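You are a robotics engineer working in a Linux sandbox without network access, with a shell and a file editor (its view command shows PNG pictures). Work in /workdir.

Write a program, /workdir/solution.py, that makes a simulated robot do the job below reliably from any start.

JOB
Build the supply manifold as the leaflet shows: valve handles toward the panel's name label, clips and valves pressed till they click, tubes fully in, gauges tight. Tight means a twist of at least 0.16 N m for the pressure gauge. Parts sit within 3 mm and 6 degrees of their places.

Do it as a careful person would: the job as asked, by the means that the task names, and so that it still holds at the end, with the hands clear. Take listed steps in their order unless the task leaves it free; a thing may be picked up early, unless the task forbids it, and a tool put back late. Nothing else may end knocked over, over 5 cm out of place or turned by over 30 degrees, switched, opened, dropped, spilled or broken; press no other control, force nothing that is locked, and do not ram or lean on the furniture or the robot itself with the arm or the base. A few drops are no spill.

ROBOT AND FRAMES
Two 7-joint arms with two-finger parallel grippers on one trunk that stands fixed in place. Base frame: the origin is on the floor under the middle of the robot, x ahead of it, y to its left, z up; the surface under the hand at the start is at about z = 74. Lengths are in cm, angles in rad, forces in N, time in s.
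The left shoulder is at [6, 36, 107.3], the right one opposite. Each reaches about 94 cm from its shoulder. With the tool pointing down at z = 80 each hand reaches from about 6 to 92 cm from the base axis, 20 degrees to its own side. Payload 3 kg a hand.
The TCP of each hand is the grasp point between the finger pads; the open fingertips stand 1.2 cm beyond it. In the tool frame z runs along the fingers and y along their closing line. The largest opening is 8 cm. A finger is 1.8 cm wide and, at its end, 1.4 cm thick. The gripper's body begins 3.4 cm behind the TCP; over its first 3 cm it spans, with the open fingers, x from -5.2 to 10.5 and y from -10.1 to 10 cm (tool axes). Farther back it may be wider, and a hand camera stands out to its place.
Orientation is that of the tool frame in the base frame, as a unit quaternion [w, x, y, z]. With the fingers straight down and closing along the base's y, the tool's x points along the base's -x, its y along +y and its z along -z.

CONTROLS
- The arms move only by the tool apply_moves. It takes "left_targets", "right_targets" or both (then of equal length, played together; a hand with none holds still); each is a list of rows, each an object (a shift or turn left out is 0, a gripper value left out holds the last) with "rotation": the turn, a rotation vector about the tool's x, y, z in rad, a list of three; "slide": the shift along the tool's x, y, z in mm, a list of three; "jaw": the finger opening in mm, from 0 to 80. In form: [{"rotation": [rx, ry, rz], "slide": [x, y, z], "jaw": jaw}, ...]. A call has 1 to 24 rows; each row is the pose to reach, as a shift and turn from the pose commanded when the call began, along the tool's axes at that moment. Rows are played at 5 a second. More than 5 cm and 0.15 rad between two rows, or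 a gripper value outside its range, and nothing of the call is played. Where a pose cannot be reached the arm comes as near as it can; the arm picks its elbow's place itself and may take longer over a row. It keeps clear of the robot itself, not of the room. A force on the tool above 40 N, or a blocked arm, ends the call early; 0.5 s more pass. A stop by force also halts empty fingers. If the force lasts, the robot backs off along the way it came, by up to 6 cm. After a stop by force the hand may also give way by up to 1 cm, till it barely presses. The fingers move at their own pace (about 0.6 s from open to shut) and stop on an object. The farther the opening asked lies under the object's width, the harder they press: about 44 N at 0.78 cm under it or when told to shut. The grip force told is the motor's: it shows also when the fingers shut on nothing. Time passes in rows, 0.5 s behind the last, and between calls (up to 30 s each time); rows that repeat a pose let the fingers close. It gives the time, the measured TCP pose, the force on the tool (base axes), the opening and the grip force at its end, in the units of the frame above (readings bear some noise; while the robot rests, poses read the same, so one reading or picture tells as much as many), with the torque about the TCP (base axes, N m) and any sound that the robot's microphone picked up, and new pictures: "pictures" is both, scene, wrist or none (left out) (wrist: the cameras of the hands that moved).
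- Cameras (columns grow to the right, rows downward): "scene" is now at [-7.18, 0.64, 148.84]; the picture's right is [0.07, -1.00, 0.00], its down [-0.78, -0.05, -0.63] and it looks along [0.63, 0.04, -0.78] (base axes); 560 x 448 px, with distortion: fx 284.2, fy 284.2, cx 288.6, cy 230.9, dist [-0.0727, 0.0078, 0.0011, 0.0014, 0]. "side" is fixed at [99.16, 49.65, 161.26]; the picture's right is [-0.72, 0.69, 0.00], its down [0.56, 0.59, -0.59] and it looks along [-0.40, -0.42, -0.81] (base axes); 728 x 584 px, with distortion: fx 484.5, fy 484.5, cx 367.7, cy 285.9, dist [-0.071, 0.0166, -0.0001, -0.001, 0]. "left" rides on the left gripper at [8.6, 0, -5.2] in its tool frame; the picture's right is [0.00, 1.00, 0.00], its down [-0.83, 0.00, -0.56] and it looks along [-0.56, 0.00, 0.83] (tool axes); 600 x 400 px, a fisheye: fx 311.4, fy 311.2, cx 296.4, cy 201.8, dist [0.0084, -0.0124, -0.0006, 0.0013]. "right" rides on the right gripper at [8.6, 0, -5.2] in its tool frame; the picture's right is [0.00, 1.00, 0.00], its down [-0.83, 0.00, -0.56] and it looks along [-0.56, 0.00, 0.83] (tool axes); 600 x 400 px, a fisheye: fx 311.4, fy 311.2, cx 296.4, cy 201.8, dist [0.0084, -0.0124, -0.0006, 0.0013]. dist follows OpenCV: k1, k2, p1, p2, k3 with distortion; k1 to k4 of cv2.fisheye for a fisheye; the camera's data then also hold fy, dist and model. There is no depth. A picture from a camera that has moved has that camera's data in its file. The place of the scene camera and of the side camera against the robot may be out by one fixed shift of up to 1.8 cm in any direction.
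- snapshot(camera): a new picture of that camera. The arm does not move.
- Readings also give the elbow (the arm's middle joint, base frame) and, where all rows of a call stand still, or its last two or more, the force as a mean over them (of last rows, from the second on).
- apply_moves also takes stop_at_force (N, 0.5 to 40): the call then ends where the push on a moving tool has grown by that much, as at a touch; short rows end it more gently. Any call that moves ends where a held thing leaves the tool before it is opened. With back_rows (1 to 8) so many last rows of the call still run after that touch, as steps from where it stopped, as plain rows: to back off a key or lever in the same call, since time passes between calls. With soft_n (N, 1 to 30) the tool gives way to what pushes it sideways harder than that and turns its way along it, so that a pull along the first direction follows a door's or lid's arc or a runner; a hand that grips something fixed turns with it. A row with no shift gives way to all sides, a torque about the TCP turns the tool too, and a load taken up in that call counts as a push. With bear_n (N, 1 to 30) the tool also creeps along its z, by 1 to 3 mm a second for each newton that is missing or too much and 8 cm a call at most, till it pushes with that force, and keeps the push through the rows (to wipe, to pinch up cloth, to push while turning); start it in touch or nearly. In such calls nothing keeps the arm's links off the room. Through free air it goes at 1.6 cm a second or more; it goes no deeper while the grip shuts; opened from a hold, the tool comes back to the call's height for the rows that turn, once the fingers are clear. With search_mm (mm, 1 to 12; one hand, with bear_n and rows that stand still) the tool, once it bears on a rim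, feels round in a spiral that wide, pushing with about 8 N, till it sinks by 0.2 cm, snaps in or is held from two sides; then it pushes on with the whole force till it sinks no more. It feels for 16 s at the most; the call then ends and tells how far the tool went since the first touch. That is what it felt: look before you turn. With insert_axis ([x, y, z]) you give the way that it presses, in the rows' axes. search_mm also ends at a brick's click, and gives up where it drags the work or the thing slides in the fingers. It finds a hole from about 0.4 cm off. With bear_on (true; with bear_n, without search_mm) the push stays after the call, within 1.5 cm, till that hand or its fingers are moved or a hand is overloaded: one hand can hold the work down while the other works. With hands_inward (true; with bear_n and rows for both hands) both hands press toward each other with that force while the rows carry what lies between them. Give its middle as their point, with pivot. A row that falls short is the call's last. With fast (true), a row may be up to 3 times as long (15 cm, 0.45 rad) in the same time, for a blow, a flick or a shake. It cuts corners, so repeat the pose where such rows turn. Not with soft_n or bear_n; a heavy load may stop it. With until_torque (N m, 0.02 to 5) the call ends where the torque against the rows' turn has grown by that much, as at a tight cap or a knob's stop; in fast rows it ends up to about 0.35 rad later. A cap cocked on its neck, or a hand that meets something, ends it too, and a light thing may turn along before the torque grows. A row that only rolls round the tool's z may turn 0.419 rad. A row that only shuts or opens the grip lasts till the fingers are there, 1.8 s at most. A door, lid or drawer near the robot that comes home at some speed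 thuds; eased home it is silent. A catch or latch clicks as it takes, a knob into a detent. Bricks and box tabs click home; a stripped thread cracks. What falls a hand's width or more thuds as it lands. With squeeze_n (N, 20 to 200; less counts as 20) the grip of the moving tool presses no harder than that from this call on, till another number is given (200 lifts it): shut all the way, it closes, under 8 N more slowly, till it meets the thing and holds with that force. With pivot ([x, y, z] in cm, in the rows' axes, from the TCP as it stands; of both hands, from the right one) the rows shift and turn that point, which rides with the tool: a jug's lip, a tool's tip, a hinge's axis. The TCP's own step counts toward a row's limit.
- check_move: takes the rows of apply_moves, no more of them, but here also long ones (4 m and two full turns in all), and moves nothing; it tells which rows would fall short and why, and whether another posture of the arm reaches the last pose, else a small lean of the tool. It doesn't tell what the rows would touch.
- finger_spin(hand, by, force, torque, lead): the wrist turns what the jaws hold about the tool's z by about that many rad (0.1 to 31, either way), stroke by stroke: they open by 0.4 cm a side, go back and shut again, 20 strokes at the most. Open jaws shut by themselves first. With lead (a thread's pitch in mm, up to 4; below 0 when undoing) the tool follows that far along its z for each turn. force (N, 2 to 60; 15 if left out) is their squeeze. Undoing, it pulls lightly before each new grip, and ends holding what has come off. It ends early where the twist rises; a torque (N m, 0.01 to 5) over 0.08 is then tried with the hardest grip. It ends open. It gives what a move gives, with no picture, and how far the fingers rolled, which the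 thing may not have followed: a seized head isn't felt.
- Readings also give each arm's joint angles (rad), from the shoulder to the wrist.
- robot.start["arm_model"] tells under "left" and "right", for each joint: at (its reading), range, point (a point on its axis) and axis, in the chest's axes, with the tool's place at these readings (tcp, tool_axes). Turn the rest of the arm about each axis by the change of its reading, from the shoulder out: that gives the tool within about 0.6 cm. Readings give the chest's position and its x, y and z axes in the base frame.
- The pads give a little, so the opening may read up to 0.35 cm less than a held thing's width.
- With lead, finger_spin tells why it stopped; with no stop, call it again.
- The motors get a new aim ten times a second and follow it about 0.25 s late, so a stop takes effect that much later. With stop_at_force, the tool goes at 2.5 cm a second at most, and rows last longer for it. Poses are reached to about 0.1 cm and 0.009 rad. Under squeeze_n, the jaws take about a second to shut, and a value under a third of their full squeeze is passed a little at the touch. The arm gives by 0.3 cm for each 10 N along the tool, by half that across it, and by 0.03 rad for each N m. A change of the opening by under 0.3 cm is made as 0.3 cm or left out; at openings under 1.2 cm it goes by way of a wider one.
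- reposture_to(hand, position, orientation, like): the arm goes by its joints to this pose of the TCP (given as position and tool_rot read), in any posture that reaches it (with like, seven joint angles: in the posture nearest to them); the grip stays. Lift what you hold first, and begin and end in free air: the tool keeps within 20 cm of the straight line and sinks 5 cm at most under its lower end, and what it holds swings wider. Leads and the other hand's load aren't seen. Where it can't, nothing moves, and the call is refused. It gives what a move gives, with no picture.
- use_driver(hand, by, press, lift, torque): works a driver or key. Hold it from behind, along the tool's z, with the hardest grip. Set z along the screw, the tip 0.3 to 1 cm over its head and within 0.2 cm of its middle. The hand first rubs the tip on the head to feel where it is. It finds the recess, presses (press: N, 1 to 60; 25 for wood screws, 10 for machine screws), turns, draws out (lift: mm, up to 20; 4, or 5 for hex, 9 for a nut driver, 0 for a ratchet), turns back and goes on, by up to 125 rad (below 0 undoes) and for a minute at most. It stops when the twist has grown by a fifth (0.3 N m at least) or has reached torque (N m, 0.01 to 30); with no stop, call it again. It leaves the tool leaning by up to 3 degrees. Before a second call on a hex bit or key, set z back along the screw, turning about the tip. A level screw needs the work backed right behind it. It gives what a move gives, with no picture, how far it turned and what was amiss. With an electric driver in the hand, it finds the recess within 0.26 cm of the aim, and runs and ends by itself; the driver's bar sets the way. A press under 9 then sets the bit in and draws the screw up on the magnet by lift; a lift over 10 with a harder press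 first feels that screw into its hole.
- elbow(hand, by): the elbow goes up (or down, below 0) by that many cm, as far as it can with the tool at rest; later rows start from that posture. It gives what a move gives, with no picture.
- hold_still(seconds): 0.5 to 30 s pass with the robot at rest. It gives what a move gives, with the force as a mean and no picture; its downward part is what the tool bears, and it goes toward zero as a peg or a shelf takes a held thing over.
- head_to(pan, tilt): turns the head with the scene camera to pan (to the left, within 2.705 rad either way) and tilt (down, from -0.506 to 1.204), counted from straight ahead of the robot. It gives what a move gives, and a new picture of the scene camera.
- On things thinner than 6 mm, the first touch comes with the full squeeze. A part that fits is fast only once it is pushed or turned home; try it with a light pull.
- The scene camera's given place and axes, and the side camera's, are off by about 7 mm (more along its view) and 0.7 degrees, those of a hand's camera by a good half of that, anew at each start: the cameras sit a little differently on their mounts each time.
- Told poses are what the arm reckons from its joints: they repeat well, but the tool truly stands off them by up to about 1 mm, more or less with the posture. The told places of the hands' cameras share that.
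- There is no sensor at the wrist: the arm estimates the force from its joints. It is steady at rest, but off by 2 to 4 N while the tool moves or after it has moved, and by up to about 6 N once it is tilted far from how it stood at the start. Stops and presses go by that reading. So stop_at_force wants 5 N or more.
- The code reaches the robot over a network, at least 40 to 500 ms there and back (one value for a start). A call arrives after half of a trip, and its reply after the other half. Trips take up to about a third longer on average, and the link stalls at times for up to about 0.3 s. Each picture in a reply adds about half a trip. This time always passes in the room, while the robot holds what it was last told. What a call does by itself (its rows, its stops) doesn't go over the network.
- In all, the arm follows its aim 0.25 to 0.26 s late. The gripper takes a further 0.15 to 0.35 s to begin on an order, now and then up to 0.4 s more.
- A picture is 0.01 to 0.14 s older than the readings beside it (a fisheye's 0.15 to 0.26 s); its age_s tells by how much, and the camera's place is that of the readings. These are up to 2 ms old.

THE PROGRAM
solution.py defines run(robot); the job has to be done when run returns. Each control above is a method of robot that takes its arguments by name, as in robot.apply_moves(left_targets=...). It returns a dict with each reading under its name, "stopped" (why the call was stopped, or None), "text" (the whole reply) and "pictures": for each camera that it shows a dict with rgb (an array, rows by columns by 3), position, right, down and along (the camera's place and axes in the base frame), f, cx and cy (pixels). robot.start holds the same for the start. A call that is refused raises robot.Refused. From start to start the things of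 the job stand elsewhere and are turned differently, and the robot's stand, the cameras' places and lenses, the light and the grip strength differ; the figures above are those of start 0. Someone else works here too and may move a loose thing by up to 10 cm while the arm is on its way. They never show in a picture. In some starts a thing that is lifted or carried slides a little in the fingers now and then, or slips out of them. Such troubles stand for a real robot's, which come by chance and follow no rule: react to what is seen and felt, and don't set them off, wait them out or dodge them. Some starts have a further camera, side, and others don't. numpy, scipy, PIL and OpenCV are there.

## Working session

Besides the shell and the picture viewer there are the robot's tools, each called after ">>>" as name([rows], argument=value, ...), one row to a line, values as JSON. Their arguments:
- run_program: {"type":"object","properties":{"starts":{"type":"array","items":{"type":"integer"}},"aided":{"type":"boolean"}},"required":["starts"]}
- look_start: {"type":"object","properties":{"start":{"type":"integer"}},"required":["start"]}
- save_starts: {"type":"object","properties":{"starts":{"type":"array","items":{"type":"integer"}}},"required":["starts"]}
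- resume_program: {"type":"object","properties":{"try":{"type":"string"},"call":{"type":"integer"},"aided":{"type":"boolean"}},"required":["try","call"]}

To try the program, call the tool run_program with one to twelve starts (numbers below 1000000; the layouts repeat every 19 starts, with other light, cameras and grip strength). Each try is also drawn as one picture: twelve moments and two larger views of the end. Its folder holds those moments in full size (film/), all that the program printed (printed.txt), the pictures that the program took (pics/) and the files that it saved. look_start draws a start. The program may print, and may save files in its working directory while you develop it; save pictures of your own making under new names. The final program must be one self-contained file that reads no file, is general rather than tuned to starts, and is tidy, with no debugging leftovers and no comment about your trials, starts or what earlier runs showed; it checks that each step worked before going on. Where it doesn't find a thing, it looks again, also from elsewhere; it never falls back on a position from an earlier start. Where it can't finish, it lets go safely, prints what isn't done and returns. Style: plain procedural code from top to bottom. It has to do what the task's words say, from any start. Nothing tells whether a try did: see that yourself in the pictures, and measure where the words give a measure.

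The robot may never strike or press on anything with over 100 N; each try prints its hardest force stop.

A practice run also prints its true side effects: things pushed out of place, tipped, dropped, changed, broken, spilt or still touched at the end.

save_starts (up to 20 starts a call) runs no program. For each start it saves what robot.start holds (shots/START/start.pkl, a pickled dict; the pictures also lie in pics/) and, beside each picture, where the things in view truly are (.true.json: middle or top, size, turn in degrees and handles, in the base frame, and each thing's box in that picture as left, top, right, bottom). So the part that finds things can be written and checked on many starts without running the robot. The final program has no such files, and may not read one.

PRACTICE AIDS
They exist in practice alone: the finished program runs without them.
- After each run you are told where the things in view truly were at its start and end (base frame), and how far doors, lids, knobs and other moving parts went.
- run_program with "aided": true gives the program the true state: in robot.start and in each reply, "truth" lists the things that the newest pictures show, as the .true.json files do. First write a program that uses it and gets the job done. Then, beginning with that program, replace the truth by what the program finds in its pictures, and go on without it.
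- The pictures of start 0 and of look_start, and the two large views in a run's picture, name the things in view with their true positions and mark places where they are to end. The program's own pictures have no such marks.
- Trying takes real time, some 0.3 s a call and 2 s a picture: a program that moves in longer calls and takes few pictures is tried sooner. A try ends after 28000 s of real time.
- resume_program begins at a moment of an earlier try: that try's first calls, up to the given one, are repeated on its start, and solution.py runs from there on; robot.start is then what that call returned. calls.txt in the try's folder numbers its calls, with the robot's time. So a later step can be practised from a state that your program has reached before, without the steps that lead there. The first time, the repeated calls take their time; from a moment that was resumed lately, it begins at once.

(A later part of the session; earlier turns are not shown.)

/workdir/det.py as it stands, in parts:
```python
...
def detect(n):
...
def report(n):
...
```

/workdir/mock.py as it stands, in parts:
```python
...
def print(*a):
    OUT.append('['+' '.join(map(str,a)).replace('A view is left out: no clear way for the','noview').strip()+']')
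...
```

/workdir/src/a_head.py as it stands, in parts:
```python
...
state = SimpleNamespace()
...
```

```bash
cd /workdir; ls; wc -l solution.py src/*; cat build.py
```

```text
G.json
a.txt
alldet.sh
allmock.sh
allplan.sh
b.txt
base.py
build.py
crop.py
det
det.py
dev.py
e.py
e1.py
e10.py
e11.py
e12.py
e13.py
e2.py
e3.py
e3b.py
e3lib.py
e4.py
e5.py
e6.py
e7.py
e8.py
e9.py
ed.py
ev.py
fit.pkl
fitshape.py
held.py
kin_test.py
la.npy
labels.py
lb.npy
lib.py
mc.py
mock.py
montage.py
mv.py
old_x_dev.py
pics
ps.txt
rep.py
runs
s9.pkl
seg.py
shots
slides.py
slips.py
solution.py
src
src_016
src_018
src_019
src_020
src_021
src_022
src_023
st.py
start0
t.py
t1.py
t10.py
t11.py
t12.py
t13.py
t14.py
t15.py
t16.py
t17.py
t18.py
t19.py
t2.py
t20.py
t21.py
t22.py
t23.py
t24.py
t25.py
t26.py
t27.py
t28.py
t29.py
t3.py
t30.py
t31.py
t32.py
t33.py
t34.py
t35.py
t36.py
t37.py
t38.py
t39.py
t4.py
t40.py
t41.py
t42.py
t43.py
t5.py
t6.py
t7.py
t8.py
t8b.py
t9.py
train.py
v
vyaw.py
why.py
x1.py
yaw.py
  2502 solution.py
   119 src/a_head.py
    84 src/b_kin.py
   201 src/c_shapes.py
   325 src/d_move.py
   303 src/e_see.py
   306 src/f_find.py
   311 src/g_grasp.py
   323 src/h_look.py
   524 src/i_work.py
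   115 src/x_dev.py
  5113 total
"""python3 build.py [--final] [--order 0,1,2] [--resume RUN CALL] [--extra file] [--quiet]"""
import sys,glob,base64
a=sys.argv[1:]
s='\n\n\n'.join(open(f).read().strip() for f in sorted(glob.glob('/workdir/src/[a-w]_*.py')))+'\n'
if '--final' not in a:
    s+=open('/workdir/src/x_dev.py').read()
    s+=f"\nORDER={eval('['+a[a.index('--order')+1]+']') if '--order' in a else None}\nOVERLAYS={'--quiet' not in a}\nRESUME=None\n"
    if '--resume' in a:
        run,call=a[a.index('--resume')+1:][:2]
        s+=f"RESUME={base64.b64encode(open(f'/workdir/runs/{run}/state{int(call):04d}.pkl','rb').read())!r}\nRESUME_CALL={int(call)}\n"
    if '--extra' in a: s+=open(a[a.index('--extra')+1]).read()
open('/workdir/solution.py','w').write(s); compile(s,'solution.py','exec'); print(len(s.split('\n')),'lines')
```

```bash
cd /workdir; python3 build.py --final; cat src/a_head.py src/i_work.py
```

```text
2503 lines
"""Builds the supply manifold with two arms and their hand cameras.

The hands' cameras survey the table, and models of the parts are fitted to the pictures' edges. The leaflet's steps
are then taken one by one: a part is picked up, passed to the other hand where that turns it upright, lined up over
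its seat by sight, pressed home or spun tight, and looked at again. A step that fails is retried after a new look.

Lengths are in cm and angles in rad. A pose is a 4 x 4 matrix; most helpers also take stacks of them.
"""
import contextlib
import functools
import itertools
import math
from types import SimpleNamespace

import cv2
import numpy as np
from scipy import ndimage, sparse
from scipy.linalg import block_diag
from scipy.spatial.distance import cdist
from scipy.spatial.transform import Rotation

ARMS = ("left", "right")
OTHER = {"left": "right", "right": "left"}
SIDE = {"left": 1.0, "right": -1.0}
X, Y, Z = np.eye(3)

state = SimpleNamespace()


class Setback(Exception):
    """A step did not work out; the caller may look again and retry it."""


def among(thing, things):
    return any(thing is other for other in things)


# ---------------------------------------------------------------- poses

def norm(v):
    return np.linalg.norm(v, axis=-1)


def unit(v):
    v = np.asarray(v, float)
    return v / np.maximum(norm(v), 1e-12)[..., None]


def pose(position=(0, 0, 0), rotation=np.eye(3)):
    position, rotation = np.asarray(position, float), np.asarray(rotation, float)
    out = np.zeros(np.broadcast_shapes(position.shape[:-1], rotation.shape[:-2]) + (4, 4))
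    out[..., :3, :3], out[..., :3, 3], out[..., 3, 3] = rotation, position, 1.0
    return out


def shift(x=0.0, y=0.0, z=0.0):
    return pose(np.stack(np.broadcast_arrays(x, y, z), -1))


def spin(vector):
    """The pose that turns by a rotation vector."""
    vector = np.asarray(vector, float)
    matrix = Rotation.from_rotvec(vector.reshape(-1, 3)).as_matrix()
    return pose(rotation=matrix.reshape(vector.shape + (3,)))


def turn(axis, angle):
    return spin(np.asarray(angle, float)[..., None] * axis)


def turn_vector(poses):
    vector = Rotation.from_matrix(poses[..., :3, :3].reshape(-1, 3, 3)).as_rotvec()
    return vector.reshape(poses.shape[:-2] + (3,))


def inverse(poses):
    back = np.swapaxes(poses[..., :3, :3], -1, -2)
    return pose(-(back @ poses[..., :3, 3:])[..., 0], back)


def place(poses, points):
    """Points (n, 3) carried by a pose, or by each of a stack of poses."""
    return np.asarray(points, float) @ np.swapaxes(poses[..., :3, :3], -1, -2) + poses[..., None, :3, 3]


def frame(position, z_axis, x_hint):
    z_axis = unit(z_axis)
    y_axis = unit(np.cross(z_axis, x_hint))
    return pose(position, np.stack(np.broadcast_arrays(np.cross(y_axis, z_axis), y_axis, z_axis), -1))


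def moved(poses, offset):
    """Poses shifted along the base's axes."""
    return pose(poses[..., :3, 3] + offset, poses[..., :3, :3])


def gap(first, second):
    """Distance and angle between poses."""
    step = inverse(first) @ second
    return norm(step[..., :3, 3]), norm(turn_vector(step))


def blend(first, second, shares):
    step = inverse(first) @ second
    shares = np.asarray(shares, float)[:, None]
    return first @ moved(spin(shares * turn_vector(step)), shares * step[:3, 3])


def combinations(*choices):
    """All products of one pose from each stack, in order."""
    out = np.eye(4)[None]
    for stack in choices:
        out = (out[:, None] @ np.reshape(stack, (1, -1, 4, 4))).reshape(-1, 4, 4)
    return out


DOWN = turn(Y, math.pi)




# ---------------------------------------------------------------- picking up, handing over, setting down

def holder():
    return next(iter(state.holds), None)


def slack_opening(width):
    return min(width + 2 * SLACK, 8.0)


def shut_on(arm, thing, width):
    """Closes the fingers on a part, and checks by their opening that they have it."""
    set_jaws(arm, 0)
    set_jaws(arm, 0)
    if not width - 0.45 < opening(arm) < width + 0.3:
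        raise failure(arm, tool_pose(arm), f"the {arm} fingers did not close on the {thing.kind} as they should")


def take_hold(arm, thing, grasp, width):
    hold = SimpleNamespace(thing=thing, grasp=grasp, width=width, correction=np.eye(4), doubtful=False, tries=0)
    state.holds = {arm: hold}
    thing.pose = tool_pose(arm) @ inverse(grasp)


def withdraw(arm, width, distance=5.0):
    """Opens the fingers and draws them straight back."""
    room = finger_room(obstacles(), tool_pose(arm)[None], np.array([width + 2 * SLACK]))[0]
    cramped = arm in state.holds and room == 0
    state.holds.pop(arm, None)
    set_jaws(arm, width + SLACK if cramped else slack_opening(width))
    for reach in (distance, distance / 2):
        path = tool_pose(arm) @ shift(z=-np.linspace(0, reach, 5))
        if follow(arm, joints(arm), path[None])[1][0] > room_to_keep(arm, joints(arm)) - 0.03:
            return glide(arm, path[-1], 1.0)


def leave_edge(arm):
    """Carries a part from near the table's front edge low and inward, where there is room for that."""
    here, maps, points = tool_pose(arm), obstacles(), carried_points(arm)
    short = state.front + 14 - state.holds[arm].thing.pose[0, 3]
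    for rise, share, aside in itertools.product((0, 1.5, 3), (1, 0.7), (0, 0.5, -0.5, 1, -1)) if short > 2 else ():
        corners = moved(here, np.outer([0, 1, 1], rise * Z) + np.outer([0, 0, 1], share * short * (X + aside * Y)))
        path = paced(corners, 0.5)
        trails, rooms = follow(arm, joints(arm), path[None])
        way, across = SimpleNamespace(path=path, trail=trails[0]), path[path[:, 0, 3] > here[0, 3] + 0.2]
        if (rooms[0] > 0.03 and room_around(maps, across, points).min() >= NARROW
                and links_room(maps, arm, way.trail).min() > 0 and clear_of_other(arm, way, joints(OTHER[arm]))):
            return glide(arm, corners, 1.5)


def pick(plan):
    """Picks a part up, after looking on the way down whether it and its neighbours are still in place."""
    arm, thing, jaw = plan.arm, plan.thing, slack_opening(plan.width)
    above = thing.pose @ plan.grasp @ shift(z=-4)
    for lookout in (moved(above, 10 * Z), moved(above, 6 * Z)):
        if posture(arm, lookout[None])[1][0] > 0.05:
            travel(arm, lookout, jaw)
            check_surroundings([look(arm)], thing)
            break
    travel(arm, thing.pose @ plan.grasp @ shift(z=-4), jaw)
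    check_surroundings([look(arm)], thing)
    if posture(arm, (thing.pose @ plan.grasp)[None])[1][0] < 0:
        raise failure(arm, tool_pose(arm), f"the {thing.kind} lies out of the {arm} hand's reach")
    try:
        glide(arm, thing.pose @ plan.grasp @ shift(z=-np.array([3.0, 0.0])), 0.5, stop_at_force=9)
        shut_on(arm, thing, plan.width)
        take_hold(arm, thing, plan.grasp, plan.width)
        glide(arm, moved(tool_pose(arm), 4 * Z), 0.6, stop_at_force=14 + 2 * WEIGHT[thing.kind])
    except Setback:
        forget([thing])
        withdraw(arm, plan.width)
        raise
    fit_held(arm, [look(arm)])
    leave_edge(arm)


def hand_over(giver, way):
    """Passes the held part to the other hand, which takes it by another grasp."""
    taker, hold = OTHER[giver], state.holds[giver]
    thing = hold.thing
    travel(giver, way.meeting @ hold.grasp)
    travel(taker, thing.pose @ way.grasp @ shift(z=-STAND_OFF), slack_opening(way.width))
    glide(taker, thing.pose @ way.grasp @ shift(z=-5), 1.0)
    try:
        fit_held(giver, [look(giver), look(taker)])
        if hands_apart(hold.grasp, hold.width, way.grasp, way.width) < 1.1:
            raise Setback(f"the {thing.kind} has shifted in the fingers")
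        glide(taker, thing.pose @ way.grasp @ shift(z=-np.array([3.5, 0.0])), 0.5, stop_at_force=9)
        shut_on(taker, thing, way.width)
    except Setback:
        withdraw(taker, way.width, STAND_OFF)
        raise
    take_hold(taker, thing, way.grasp, way.width)
    withdraw(giver, hold.width, STAND_OFF)
    fit_held(taker, [look(taker)])
    retire(giver)


def best_twin(arm, goal):
    """The cost of bringing the held part to the goal as it is gripped, and the goal's twin for which that holds."""
    hold = state.holds[arm]
    goals = moved(goal, 0.12 * Z) @ SYMMETRIES[hold.thing.kind]
    costs = hand_costs(goals @ hold.grasp, np.full(len(goals), hold.width - SLACK), obstacles(), steepest=1.0)[arm]
    return costs.min(), SYMMETRIES[hold.thing.kind][costs.argmin()]


def bring_within_grasp(goal, mounting, change_hands):
    """Hands the held part over if that is planned or its grasp does not suit the goal; gives the arm that has it."""
    for _ in range(2):
        arm = holder()
        hold = state.holds[arm]
        cost, twin = best_twin(arm, goal)
        if np.isfinite(cost) and not change_hands:
            hold.thing.pose, hold.grasp = hold.thing.pose @ inverse(twin), twin @ hold.grasp
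            return arm
        way = plan_handover(hold.thing.kind, arm, hold.grasp[None], np.array([hold.width]), np.zeros(1),
                            wishes_for(hold.thing, goal, mounting)[OTHER[arm]])
        if way is None and not np.isfinite(cost):
            break
        if way:
            hand_over(arm, way)
        change_hands = False
    raise Setback(f"the {hold.thing.kind} is not gripped in a way that suits its place")


def set_down(arm, goal):
    """Sets the held part down gently, and checks that it stays there."""
    hold = state.holds[arm]
    travel(arm, moved(goal @ hold.grasp, 4 * Z))
    fit_held(arm, [look(arm)])
    glide(arm, moved(goal @ hold.grasp, 1.0 * Z), 0.8)
    play(arm, paced(np.array([tool_pose(arm), *[moved(goal @ hold.grasp, -0.05 * Z)] * 2]), 0.25), stop_at_force=7)
    withdraw(arm, hold.width, 4.0)
    forget(astray([look(arm)], [hold.thing], [hold.thing]))


def get_rid_of_load():
    """Sets the held part down at any free place, in any way that its grasp allows."""
    arm = holder()
    hold = state.holds[arm]
    rests = [lying_turn(hold.thing, hold.thing.pose), lying_turn(hold.thing, DOWN @ inverse(hold.grasp)), np.eye(4)]
    poses, crowding = (part[:6000:3] for part in parking_poses(hold.thing, rests))
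    for lift in (0, 0.3, 1.0, 2.5):
        goals = moved(poses, lift * Z)
        widths = np.full(len(goals), hold.width)
        costs = crowding + hand_costs(goals @ hold.grasp, widths, obstacles(), steepest=1.1)[arm]
        if np.isfinite(costs).any():
            return set_down(arm, goals[costs.argmin()])
    raise Setback(f"there is no place to set the {hold.thing.kind} down")


def let_go():
    """Lowers the held part till it touches whatever is under it, and releases it there."""
    arm = holder()
    with contextlib.suppress(Setback):
        glide(arm, moved(tool_pose(arm), (TABLE - tool_pose(arm)[2, 3]) * Z), 0.3, stop_at_force=7)
    withdraw(arm, state.holds[arm].width)


# ---------------------------------------------------------------- mounting

# How high over its seat a part first meets it, and how high it may be stopped once it has found the way in.
ENTRY = {"header": 3.9, "clip": 1.0, "gauge": 1.05, "valve": 1.8, "tube": 1.9}
ENTERED = {"header": 0.45, "clip": 0.55, "gauge": 0.8, "valve": 0.9, "tube": 0.9}
CLICKING = ("clip", "valve")
FULL_PUSH, TUBE_PUSH, GIVE = 32.0, 24.0, np.array([0.015, 0.015, 0.045])

# Shifts across the tool at which a tube is tried; more lie along its x, which the hand's camera sees as depth.
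SPOTS = [(0, 0), (-0.14, 0), (0.13, 0), (-0.07, 0.12), (-0.07, -0.12), (-0.28, 0), (0.07, 0.12), (0.07, -0.12),
         (-0.21, 0.12), (-0.21, -0.12), (0.27, 0), (-0.42, 0), (-0.1, 0)]


def leaflet_steps():
    """The leaflet's steps in their order: each part, what it goes on, and its place on that and on the panel."""
    def step(kind, colour, on, *position):
        offset = shift(*position)
        return SimpleNamespace(kind=kind, colour=colour, on=on, offset=offset, home=on.home @ offset, part=None,
                               searches=0)
    panel = SimpleNamespace(part=state.panel, home=np.eye(4))
    headers = [step("header", colour, panel, 0, row, 4.28) for colour, row in ROW.items()]
    steps = headers + [step("clip", None, panel, end * SADDLE, row, 6.33) for row in ROW.values() for end in (-1, 1)]
    steps += [step("gauge", None, header, NIPPLE, 0, 3.92) for header in headers]
    for header in headers:
        valves = [step("valve", header.colour, header, along, 0, 5.0) for along in STUBS[::-1]]
        steps += valves + [step("tube", header.colour, valve, 0, 0, 4.7) for valve in valves]
    return steps


def seat_of(step):
    """Where a step's part belongs: upright, and square to the panel."""
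    return pose((step.on.part.pose @ step.offset)[:3, 3], state.panel.pose[:3, :3])


def height_over_seat(thing, step):
    return thing.pose[2, 3] - seat_of(step)[2, 3]


def fit_seat(step, views):
    if not fit_panel(views, 0.3):
        state.lost.append(state.panel)
        raise Setback("the panel is no longer where it was")
    if step.on.part.mounted:
        astray(views, [step.on.part], [step.on.part])


def line_up(arm, step):
    """Brings the held part right over its seat, by sight of both."""
    hold = state.holds[arm]
    travel(arm, moved(seat_of(step) @ hold.grasp, (ENTRY[step.kind] + max(3, 0.6 * hold.thing.size)) * Z))
    for attempt in range(5):
        views = [look(arm)]
        fit_seat(step, views)
        fit_held(arm, views)
        if attempt < 3 and hold.doubtful or attempt == 0 and hold.tries > 1:
            views += side_views(arm)
            fit_seat(step, views)
            fit_held(arm, views)
        aim = moved(seat_of(step), (ENTRY[step.kind] + 0.5) * Z)
        distance, angle = gap(hold.thing.pose, aim)
        if distance < 0.08 and angle * hold.thing.size < 0.1:
            break
        glide(arm, aim @ hold.grasp, 0.5, stop_at_force=9)


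def nudge(arm, offset):
    """Shifts the pose that the hand is told to hold, along the base's axes; tells whether that was stopped."""
    return bool(play(arm, [moved(tool_pose(arm), offset)] * 2)["stopped"])


def press(arm, free, lowest, full=FULL_PUSH):
    """Pushes down step by step, with the sideways load kept off, till it clicks, bears in full or gets too low.

    `free` is the hand's force reading in the air.
    """
    clicks, borne = state.clicks, 0
    for _ in range(12):
        push = force(arm) - free
        borne += push[2] > full - 3
        if state.clicks > clicks or borne > 1 or tool_pose(arm)[2, 3] < lowest:
            break
        borne += 2 * nudge(arm, (push - min(push[2] + 8, full) * Z) * GIVE)


def ease_off(arm, free):
    """Takes the push off the hand."""
    pressed = tool_pose(arm)[2, 3]
    for _ in range(4):
        if norm(force(arm) - free) > 4.5 and tool_pose(arm)[2, 3] < pressed + 0.08:
            nudge(arm, (force(arm) - free) * GIVE * 0.8)


def feel_way_in(arm, step):
    """Lowers the held part onto its seat, and feels round for the way in if it catches.

    A tube is first lifted and tried at spots round about, since rubbing it on a valve would turn that.
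    """
    above, thing = tool_pose(arm), state.holds[arm].thing
    drop, level = (height_over_seat(thing, step) + 0.1) * Z, frame((0, 0, 0), -Z, above[:3, 0])[:3, :2]
    for spot in SPOTS if step.kind == "tube" else SPOTS[:1]:
        start = moved(above, level @ spot)
        if any(spot):
            play(arm, [moved(tool_pose(arm), (above[2, 3] - tool_pose(arm)[2, 3]) * Z)] * 2 + [start] * 2)
        play(arm, paced(np.array([start, moved(start, -drop)]), 0.3), stop_at_force=8)
        if height_over_seat(thing, step) < ENTERED[step.kind]:
            return
    play(arm, [tool_pose(arm)] * 15, bear_n=10, search_mm=4, insert_axis=(-tool_pose(arm)[2, :3]).tolist())


def push_in(arm, step):
    """Brings the held part onto its seat and presses it home."""
    hold, free, clicks = state.holds[arm], force(arm), state.clicks
    thing = hold.thing
    seated = moved(tool_pose(arm), -height_over_seat(thing, step) * Z)
    feel_way_in(arm, step)
    if step.kind in REVERSIBLE and height_over_seat(thing, step) < ENTERED[step.kind] and state.clicks == clicks:
        press(arm, free, seated[2, 3] - 0.5, FULL_PUSH if step.kind in CLICKING else TUBE_PUSH)
    lowest = tool_pose(arm)[2, 3]
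    ease_off(arm, free)
    slid = shift(z=max(-0.1 - height_over_seat(thing, step), 0))
    thing.pose, hold.grasp = thing.pose @ slid, inverse(slid) @ hold.grasp
    fit_held(arm, [look(arm)])
    reached = height_over_seat(thing, step) + lowest - tool_pose(arm)[2, 3]
    if state.clicks == clicks and reached > ENTERED[step.kind] + 0.05:
        raise failure(arm, tool_pose(arm), f"the {step.kind} did not go in")


def tighten(arm):
    """Lets go of the gauge, takes the hand onto its axis and spins it tight; tells whether it got tight."""
    hold = state.holds.pop(arm)
    socket = place(hold.thing.pose, [-1.9 * Z])[0]
    set_jaws(arm, hold.width + 1.4)
    glide(arm, frame(socket + 3.3 * Z, -Z, tool_pose(arm)[:3, 0]), 0.3, stop_at_force=9)
    for _ in range(8):
        if command("finger_spin", hand=arm, by=31, force=15, torque=0.3, lead=1.5)["stopped"]:
            break
    return bool(state.reply["stopped"]) and opening(arm) > hold.width


def sits_on_seat(thing, step, views):
    """Fits a part that was let go at its seat; tells whether it is there."""
    fit_panel(views, 0.3)
    loosely = prior(thing, thing.pose, thing.pose, [0.1, 0.1, 0.3, 0.02, 0.02, 0.05])
    thing.support, thing.border = support(refine(views, [thing], neighbours(thing), (14, 10, 7, 5, 4, 3), [loosely]))
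    distance, angle = gap(seat_of(step) @ SYMMETRIES[thing.kind], thing.pose)
    return thing.support > 0.3 and distance.min() < 0.35 and (angle.min() < 0.09 or thing.kind in ("tube", "gauge"))


def handle_angle(arm, step):
    """How far a mounted valve is turned from its right direction, by views from three sides."""
    valve, seat, views = step.part, seat_of(step), [look(arm)]
    bearings = math.atan2(*-tool_pose(arm)[1::-1, 0]) + np.array([0.8, -0.8, -1.6, 1.6, 0.0])
    poses = np.concatenate([view_pose(seat[:3, 3], distance, bearings, 0.45) for distance in (21, 26)])
    views += itertools.islice(views_from(arm, poses), 2)
    free_to_turn = prior(valve, seat, seat, [0.1, 0.1, 0.1, 0.015, 0.015, 0.1])
    refine(views, [valve], neighbours(valve), (7, 5, 4, 3), [free_to_turn])
    angle, valve.pose = turn_vector(inverse(seat) @ valve.pose)[2], seat
    return angle


def square_up(arm, step, grip, width):
    """Checks that a valve's handle points toward the label; if not, grips the valve again as before and turns it."""
    for _ in range(3):
        angle = handle_angle(arm, step)
        if abs(angle) < 0.045:
            return
        travel(arm, grip @ shift(z=-4), slack_opening(width))
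        try:
            glide(arm, grip, 0.5, stop_at_force=9)
            shut_on(arm, step.part, width)
            grip = seat_of(step) @ turn(Z, -angle) @ inverse(seat_of(step)) @ grip
            glide(arm, grip, 0.3)
        finally:
            withdraw(arm, width)
    print(f"A {step.colour} valve's handle may not point squarely toward the label.")


def mount(arm, step):
    """Mounts the held part. It counts as done on a click, or when it is seen on its seat and a gauge is also tight."""
    hold, clicks = state.holds[arm], state.clicks
    thing = hold.thing
    if step.kind == "gauge":
        retire(OTHER[arm])
    try:
        line_up(arm, step)
        push_in(arm, step)
    except Setback:
        if state.clicks == clicks:
            glide(arm, moved(tool_pose(arm), 3 * Z), 0.6)
            raise
    grip, tight = tool_pose(arm), step.kind == "gauge" and tighten(arm)
    withdraw(arm, hold.width)
    if step.kind == "gauge":
        thing.pose = seat_of(step)
    seated = sits_on_seat(thing, step, [look(arm)])
    if state.clicks == clicks and not seated:
        seated = sits_on_seat(thing, step, look_round(thing.pose[:3, 3]))
    entered = thing.support > LIKELY and gap(seat_of(step), thing.pose)[0] < ENTERED[step.kind]
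    if state.clicks > clicks or seated and (tight or step.kind in ("header", "tube")):
        thing.pose, thing.home, thing.mounted, step.part = seat_of(step), step.home, True, thing
        if step.kind == "valve":
            square_up(arm, step, grip, hold.width)
    elif entered and step.kind in CLICKING:
        thing.pose, thing.top_known = thing.pose @ FLIP, True
        raise Setback(f"the {step.kind} does not click, so it has to be turned over")
    else:
        if thing.support < SURE:
            forget([thing])
        raise Setback(f"the {step.kind} does not sit as it should")


# ---------------------------------------------------------------- the job

def recover(step):
    """After a setback: notes a part that has left the fingers, and finds what is lost."""
    for arm, hold in list(state.holds.items()):
        set_jaws(arm, 0)
        if opening(arm) < hold.width - 0.6:
            state.holds.pop(arm)
            forget([hold.thing])
    if state.lost:
        search([new_thing(step.kind, step.colour, seat_of(step))])


def in_the_way(step):
    """The loose parts that lie on the panel at or near a step's seat, the nearest first."""
    seat = place(seat_of(step), shape_of(step.kind, step.colour)["points"])[:, :2]
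    floor = height_map(loose_parts())
    found = [(cdist(seat, place(thing.pose, thing.points)[:, :2]).min(), thing) for thing in loose_parts()
             if thing.pose[2, 3] > TABLE + PANEL + 0.4 and floor[cells_of(thing.pose[:3, 3])] > TABLE + 1.5]
    return [thing for distance, thing in sorted(found, key=lambda entry: entry[0]) if distance < 3]


def next_pick(step):
    """The plan for the next pick: what lies in the way comes first."""
    candidates = [thing for thing in loose_parts() if (thing.kind, thing.colour) == (step.kind, step.colour)]
    for valve in candidates:
        if valve.kind == "valve" and not valve.top_known and abs(valve.pose[2, 2]) < 0.6:
            tell_ends(valve)
    for thing in in_the_way(step):
        if among(thing, candidates):
            plan = plan_step([thing], seat_of(step))
        else:
            plan = plan_parking(thing, access(thing, thing.pose))
        if np.isfinite(plan.cost):
            return plan
    plan = plan_step(candidates, seat_of(step)) if candidates else None
    if plan is None or not np.isfinite(plan.cost):
        step.searches += 1
        forget(candidates)
        search([new_thing(step.kind, step.colour, seat_of(step))])
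        raise Setback(f"found no {step.kind} that can be taken")
    return plan


def advance(step):
    """One pick toward a step: its part is mounted, or a part is set down where it helps."""
    if state.holds:
        hold, goal, mounting, change_hands = state.holds[holder()], seat_of(step), True, False
        if (hold.thing.kind, hold.thing.colour) != (step.kind, step.colour) or hold.tries > 1 or not state.mounting:
            return get_rid_of_load()
    else:
        plan = next_pick(step)
        state.mounting = plan.mounting
        pick(plan)
        goal, mounting, change_hands = plan.goal, plan.mounting, bool(plan.way)
    state.holds[holder()].tries += 1
    arm = bring_within_grasp(goal, mounting, change_hands)
    if mounting:
        mount(arm, step)
    else:
        set_down(arm, goal)


def accomplish(step):
    """Works at a step till it is done; gives up after many tries, or when its part is nowhere to be had."""
    for _ in range(14):
        try:
            recover(step)
            advance(step)
        except Setback as setback:
            print("Setback:", setback)
        if step.part or step.searches > 4:
            break
    return step.part is not None


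def inspect():
    """Looks the work over; a step whose part is not in its place counts as undone."""
    done = [step for step in state.steps if step.part]
    views = look_round(state.panel.pose[:3, 3] + 7 * Z, 32)
    fit_panel(views, 0.3)
    gone = astray(views, [step.part for step in done])
    for step in done:
        if among(step.part, gone) and not sits_on_seat(step.part, step, look_round(step.part.pose[:3, 3])):
            step.part.mounted = False
            forget([step.part])
            step.part = None


def begin(robot):
    """Starts with nothing known: till the table has been seen, the hands keep high above it."""
    state.robot, state.reply, state.clicks = robot, robot.start, 0
    state.model = {arm: read_arm_model(arm) for arm in ARMS}
    state.mount = {camera: np.eye(4) for camera in (*ARMS, "scene")}
    state.gain, state.holds = {}, {}
    state.things, state.lost, state.pegs, state.failed, state.steps = [], [], [], [], []
    state.ground, state.left, state.back = np.full(CELLS, UNSEEN, np.float32), np.inf, np.inf
    state.ground[cells_of(np.array([64.0, 0]))[0]:] = 103


def prepare():
    """Clears the head's view and surveys the table, more than once if need be."""
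    for _ in range(3):
        try:
            for arm in ARMS:
                glide(arm, moved(tool_pose(arm), Z * max(0, 108 - tool_pose(arm)[2, 3])), 4.0, 8)
            for arm in ARMS:
                retire(arm)
            survey()
            state.steps = leaflet_steps()
            return
        except Setback as setback:
            print("Setback:", setback)


def work():
    """Takes the leaflet's steps in their order, and once more those that the inspection finds undone."""
    for _ in range(2):
        if not state.steps or all(step.part for step in state.steps):
            return
        if not all(step.part or accomplish(step) for step in state.steps):
            return
        try:
            inspect()
        except Setback as setback:
            print("Setback:", setback)


def finish():
    """Sets down what is still held, takes the hands clear and tells what is not done."""
    for release in (get_rid_of_load, get_rid_of_load, get_rid_of_load, let_go):
        try:
            if state.holds:
                release()
        except Setback as setback:
            print("Setback:", setback)
    for arm in ARMS:
        retire(arm)
    undone = [" ".join(filter(None, (step.colour, step.kind))) for step in state.steps if not step.part]
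    if not state.steps:
        print("Nothing is done: the panel and the leaflet were not found.")
    else:
        print("Not mounted: " + ", ".join(undone) if undone else "The manifold is built.")


def run(robot):
    begin(robot)
    try:
        prepare()
        work()
    finally:
        finish()
```

```bash
cd /workdir; export OMP_NUM_THREADS=1 OPENBLAS_NUM_THREADS=1; cp -r det det_bak; cat det.py | head -60; time python3 det.py 3 2>&1 | tail -30; python3 -m pyflakes solution.py 2>&1 | head
```

```text
from lib import *
def detect(n):
    views=open_run(n); t=time.time()
    state.things=find_leaflet(state.scene)
    vol=evidence(views)
    find(vol,views,'panel',{None:1}); panel=state.things[-1]
    refine(views,[panel],(),(10,8,6,4,3),[flat_prior(panel)],True)
    leaf=state.things[0]; leaf.score=1; leaf.support,leaf.border=support(refine(best_views(views,leaf,10),[leaf],[panel],(16,12,8,5,3)))
    vol=evidence(views)
    for kind,w in (('board',{None:2}),('header',dict(red=1,blue=1)),('tube',dict(red=3,blue=3)),('gauge',{None:2}),('valve',dict(red=3,blue=3)),('clip',{None:4})):
        find(vol,views,kind,w)
    refine(views,state.things[1:],state.things[:1],(3,2),[flat_prior(t) for t in state.things if t.kind in('board','panel')],True)
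    pickle.dump(([v.nudge for v in views],[(x.kind,x.colour,x.pose,x.score,x.support) for x in state.things],state.mount),open(f'det/{n}.pkl','wb'))
    return time.time()-t
def loaded(n):
    views=open_run(n); nud,th,state.mount=pickle.load(open(f'det/{n}.pkl','rb'))
    for v,k in zip(views,nud): v.nudge=k
    state.things=[]
    for k,c,p,sc,su in th:
        t=new_thing(k,c,p); t.score,t.support=sc,su; state.things.append(t)
    return views
def report(n):
    nud,th,mount=pickle.load(open(f'det/{n}.pkl','rb')); out=[]; worst=0
    for t in truth_of(n):
        kind=[k for k in SHAPES if k in t['name']][0]; col=t['name'].split()[0]; col=col if col in ROW else None
        off={'panel':(0,0,3.35),'header':(0,0,1.15),'valve':(0,-0.65,0)}.get(kind,(0,0,0))
        c=[x for x in th if x[0]==kind and x[1]==col]
        if not c: out.append('MISSING '+t['name']); continue
        d=[place(x[2],[off])[0]-t['centre'] for x in c]; k=np.argmin(norm(np.array(d))); tilt=math.degrees(math.acos(np.clip(c[k][2][2,2],-1,1)))
        dt=min(abs(tilt-t['tilt']),abs(180-tilt-t['tilt']) if kind in('valve','clip','tube') else 999)
        if norm(d[k])>0.3 or dt>4: out.append(f"{t['name']} {np.round(d[k],1)} tilt {tilt:.0f}/{t['tilt']}")
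        else: worst=max(worst,norm(d[k]))
    low=' '.join(f'{x[0]}:{x[4]:.2f}' for x in th if x[4]<0.6)
    leaf=th[0][2]
    print(n,len(th),f'w{worst:.2f} leaf z{leaf[2,3]-74:.1f}',low,'|',' ; '.join(out))
if __name__=='__main__':
    for n in map(int,sys.argv[1:]): detect(n)
Traceback (most recent call last):
  File "/workdir/det.py", line 37, in <module>
    for n in map(int,sys.argv[1:]): detect(n)
                                    ~~~~~~^^^
  File "/workdir/det.py", line 6, in detect
    find(vol,views,'panel',{None:1}); panel=state.things[-1]
    ~~~~^^^^^^^^^^^^^^^^^^^^^^^^^^^^
  File "/workdir/src/f_find.py", line 289, in find
    settle(views, thing, reaches)
    ~~~~~~^^^^^^^^^^^^^^^^^^^^^^^
  File "/workdir/src/f_find.py", line 251, in settle
    thing.support, thing.border = support(refine(views, [thing], neighbours(thing), reaches, flat))
                                                                 ~~~~~~~~~~^^^^^^^
  File "/workdir/src/f_find.py", line 168, in neighbours
    return [other for other in standing()
                               ~~~~~~~~^^
  File "/workdir/src/f_find.py", line 164, in standing
    return [thing for thing in state.things if not among(thing, [hold.thing for hold in state.holds.values()])]
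                                                                                        ^^^^^^^^^^^
AttributeError: 'types.SimpleNamespace' object has no attribute 'holds'
python3.13: No module named pyflakes
real	0m4.419s
user	0m3.907s
sys	0m0.328s
```

```bash
cd /workdir; export OMP_NUM_THREADS=1 OPENBLAS_NUM_THREADS=1; cat > t44.py <<'E'
from det import *
import det
_o=det.open_run
def o(n):
    v=_o(n); state.holds={}; state.lost=[]; state.failed=[]; state.steps=[]; return v
det.open_run=o
print(det.detect(3)); det.report(3)
E
time python3 t44.py 2>&1 | tail -30; cp det_bak/* det/; python3 -c "
from det import *
report(3)"; diff <(cat src_023/e_see.py src_023/f_find.py src_023/h_look.py) <(cat src/e_see.py src/f_find.py src/h_look.py)
```

```text
22.045475721359253
3 24 w0.30 leaf z0.4 header:0.59 valve:0.57 | 
3 24 w0.22 leaf z0.4 header:0.59 valve:0.58 | red tube [ 0.   0.  -0.3] tilt 0/0
45,46c45,48
<           "red": [(70, 11, 7), (97, 35, 21), (126, 35, 24), (106, 53, 35), (141, 47, 37), (156, 69, 62), (211, 140, 134)],
<           "blue": [(8, 20, 47), (44, 43, 55), (38, 47, 73), (73, 59, 62), (43, 67, 120), (59, 78, 125), (142, 154, 188)],
---
>           "red": [(70, 11, 7), (97, 35, 21), (126, 35, 24), (106, 53, 35), (141, 47, 37), (156, 69, 62),
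>                   (211, 140, 134)],
>           "blue": [(8, 20, 47), (44, 43, 55), (38, 47, 73), (73, 59, 62), (43, 67, 120), (59, 78, 125),
>                    (142, 154, 188)],
77a80
>     levels = np.minimum(cv2.GaussianBlur(balanced, (0, 0), 0.7) / 4, 79).astype(int)
79c82
<     view.shares = colour_table()[np.minimum(cv2.GaussianBlur(balanced, (0, 0), 0.7) / 4, 79).astype(int) @ [6400, 80, 1]]
---
>     view.shares = colour_table()[levels @ [6400, 80, 1]]
112a116,119
> VIEW_SPREAD = [0.03] * 3 + [0.001] * 3
> MOUNT_SPREAD = [0.4] * 3 + [0.008] * 3
> 
> 
132c139,140
<     return place(thing.pose, np.concatenate(points)), np.concatenate(normals) @ thing.pose[:3, :3].T, np.concatenate(owners)
---
>     points, normals, owners = map(np.concatenate, (points, normals, owners))
>     return place(thing.pose, points), normals @ thing.pose[:3, :3].T, owners
138c146,147
<     framed = (columns > 1) & (columns < width - 2) & (rows > 1) & (rows < height - 2) & (unit(sight) @ camera[:3, 2] > FIELD)
---
>     framed = (columns > 1) & (columns < width - 2) & (rows > 1) & (rows < height - 2)
>     framed &= unit(sight) @ camera[:3, 2] > FIELD
175c184,185
<     columns, rows = project(view, edges.points[:, None] + steps[:, None] * (edges.pixel[:, None] * edges.normals)[:, None])
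---
>     across = edges.pixel[:, None] * edges.normals
>     columns, rows = project(view, edges.points[:, None] + steps[:, None] * across[:, None])
233c243,244
<             slopes.append(sparse.csr_matrix((values.ravel(), columns.ravel(), 18 * np.arange(len(own) + 1)), (len(own), size)))
---
>             entries = values.ravel(), columns.ravel(), 18 * np.arange(len(own) + 1)
>             slopes.append(sparse.csr_matrix(entries, (len(own), size)))
261,264d271
< VIEW_SPREAD = [0.03] * 3 + [0.001] * 3
< MOUNT_SPREAD = [0.4] * 3 + [0.008] * 3
< 
< 
298a306,309
> # The shares of a thing's borders that the pictures must show for it to count as found.
> SURE, LIKELY = 0.55, 0.35
> 
> 
304c315,316
<     patches = ndimage.label(ndimage.binary_opening((sample(view.shares[..., 0], *spots) > 90) & (green > 1.15 * red)))[0]
---
>     greenish = (sample(view.shares[..., 0], *spots) > 90) & (green > 1.15 * red)
>     patches = ndimage.label(ndimage.binary_opening(greenish))[0]
345c357,358
<         near = np.nonzero((distance < 58) & (sample(free, *project(view, grid[:, 5].reshape(counts[:2] + (3,)))).ravel() > 0))[0]
---
>         visible = sample(free, *project(view, grid[:, 5].reshape(counts[:2] + (3,)))).ravel() > 0
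>         near = np.nonzero((distance < 58) & visible)[0]
428c441,442
<                 score = score + agreement(volume.shares[material].take(starts + steps, mode="clip"), expected) / len(marks)
---
>                 observed = volume.shares[material].take(starts + steps, mode="clip")
>                 score = score + agreement(observed, expected) / len(marks)
588,590d601
< SURE, LIKELY = 0.55, 0.35
< 
< 
629c640,641
<         if room_around(obstacles(), where[None], carried_points(arm))[0] >= 0.3 and posture(arm, where[None])[1][0] > 0.05:
---
>         clear = room_around(obstacles(), where[None], carried_points(arm))[0] >= 0.3
>         if clear and posture(arm, where[None])[1][0] > 0.05:
648c660,661
<             views += views_from(arm, [*view_pose(target, distance, bearings, 0.55), view_pose(target, distance + 4, 0, 0.1)])
---
>             overhead = view_pose(target, distance + 4, 0, 0.1)
>             views += views_from(arm, [*view_pose(target, distance, bearings, 0.55), overhead])
660,661c673,675
<         views += views_from(arm, [view_pose((state.front + x, state.middle + side * y, TABLE + 2), distance, side * bearing, slant)
<                                   for x, y, distance, bearing, slant in stations])
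---
>         poses = [view_pose((state.front + x, state.middle + side * y, TABLE + 2), distance, side * bearing, slant)
>                  for x, y, distance, bearing, slant in stations]
>         views += views_from(arm, poses)
713c727,728
<         refine(views, state.things[1:], [leaflet], (3, 2), [belief(thing, 0.5) for thing in state.things[1:]], calibrate=True)
---
>         beliefs = [belief(thing, 0.5) for thing in state.things[1:]]
>         refine(views, state.things[1:], [leaflet], (3, 2), beliefs, calibrate=True)
846c861,862
<         panel.support, panel.border = support(refine(views, [panel], neighbours(panel), reaches, [flat_prior(panel, give)]))
---
>         found = refine(views, [panel], neighbours(panel), reaches, [flat_prior(panel, give)])
>         panel.support, panel.border = support(found)
887,888c903,904
<     trials = [(np.eye(4), [0.12, 0.04, 0.06, 0.02, 0.025 + 0.005 * WEIGHT[thing.kind], 0.02], (12, 9, 7, 5, 4, 4), 0.0)]
<     trials += [(slide, [0.3, 0.05, 0.3, 0.04, 0.15, 0.04], (16, 12, 9, 7, 5, 4, 4), 0.12) for slide in slides]
---
>     cases = [(np.eye(4), [0.12, 0.04, 0.06, 0.02, 0.025 + 0.005 * WEIGHT[thing.kind], 0.02], (12, 9, 7, 5, 4, 4), 0.0)]
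>     cases += [(slide, [0.3, 0.05, 0.3, 0.04, 0.15, 0.04], (16, 12, 9, 7, 5, 4, 4), 0.12) for slide in slides]
890c906
<     for slide, spreads, reaches, handicap in trials:
---
>     for slide, spreads, reaches, handicap in cases:
real	0m24.160s
user	0m23.364s
sys	0m0.280s
```

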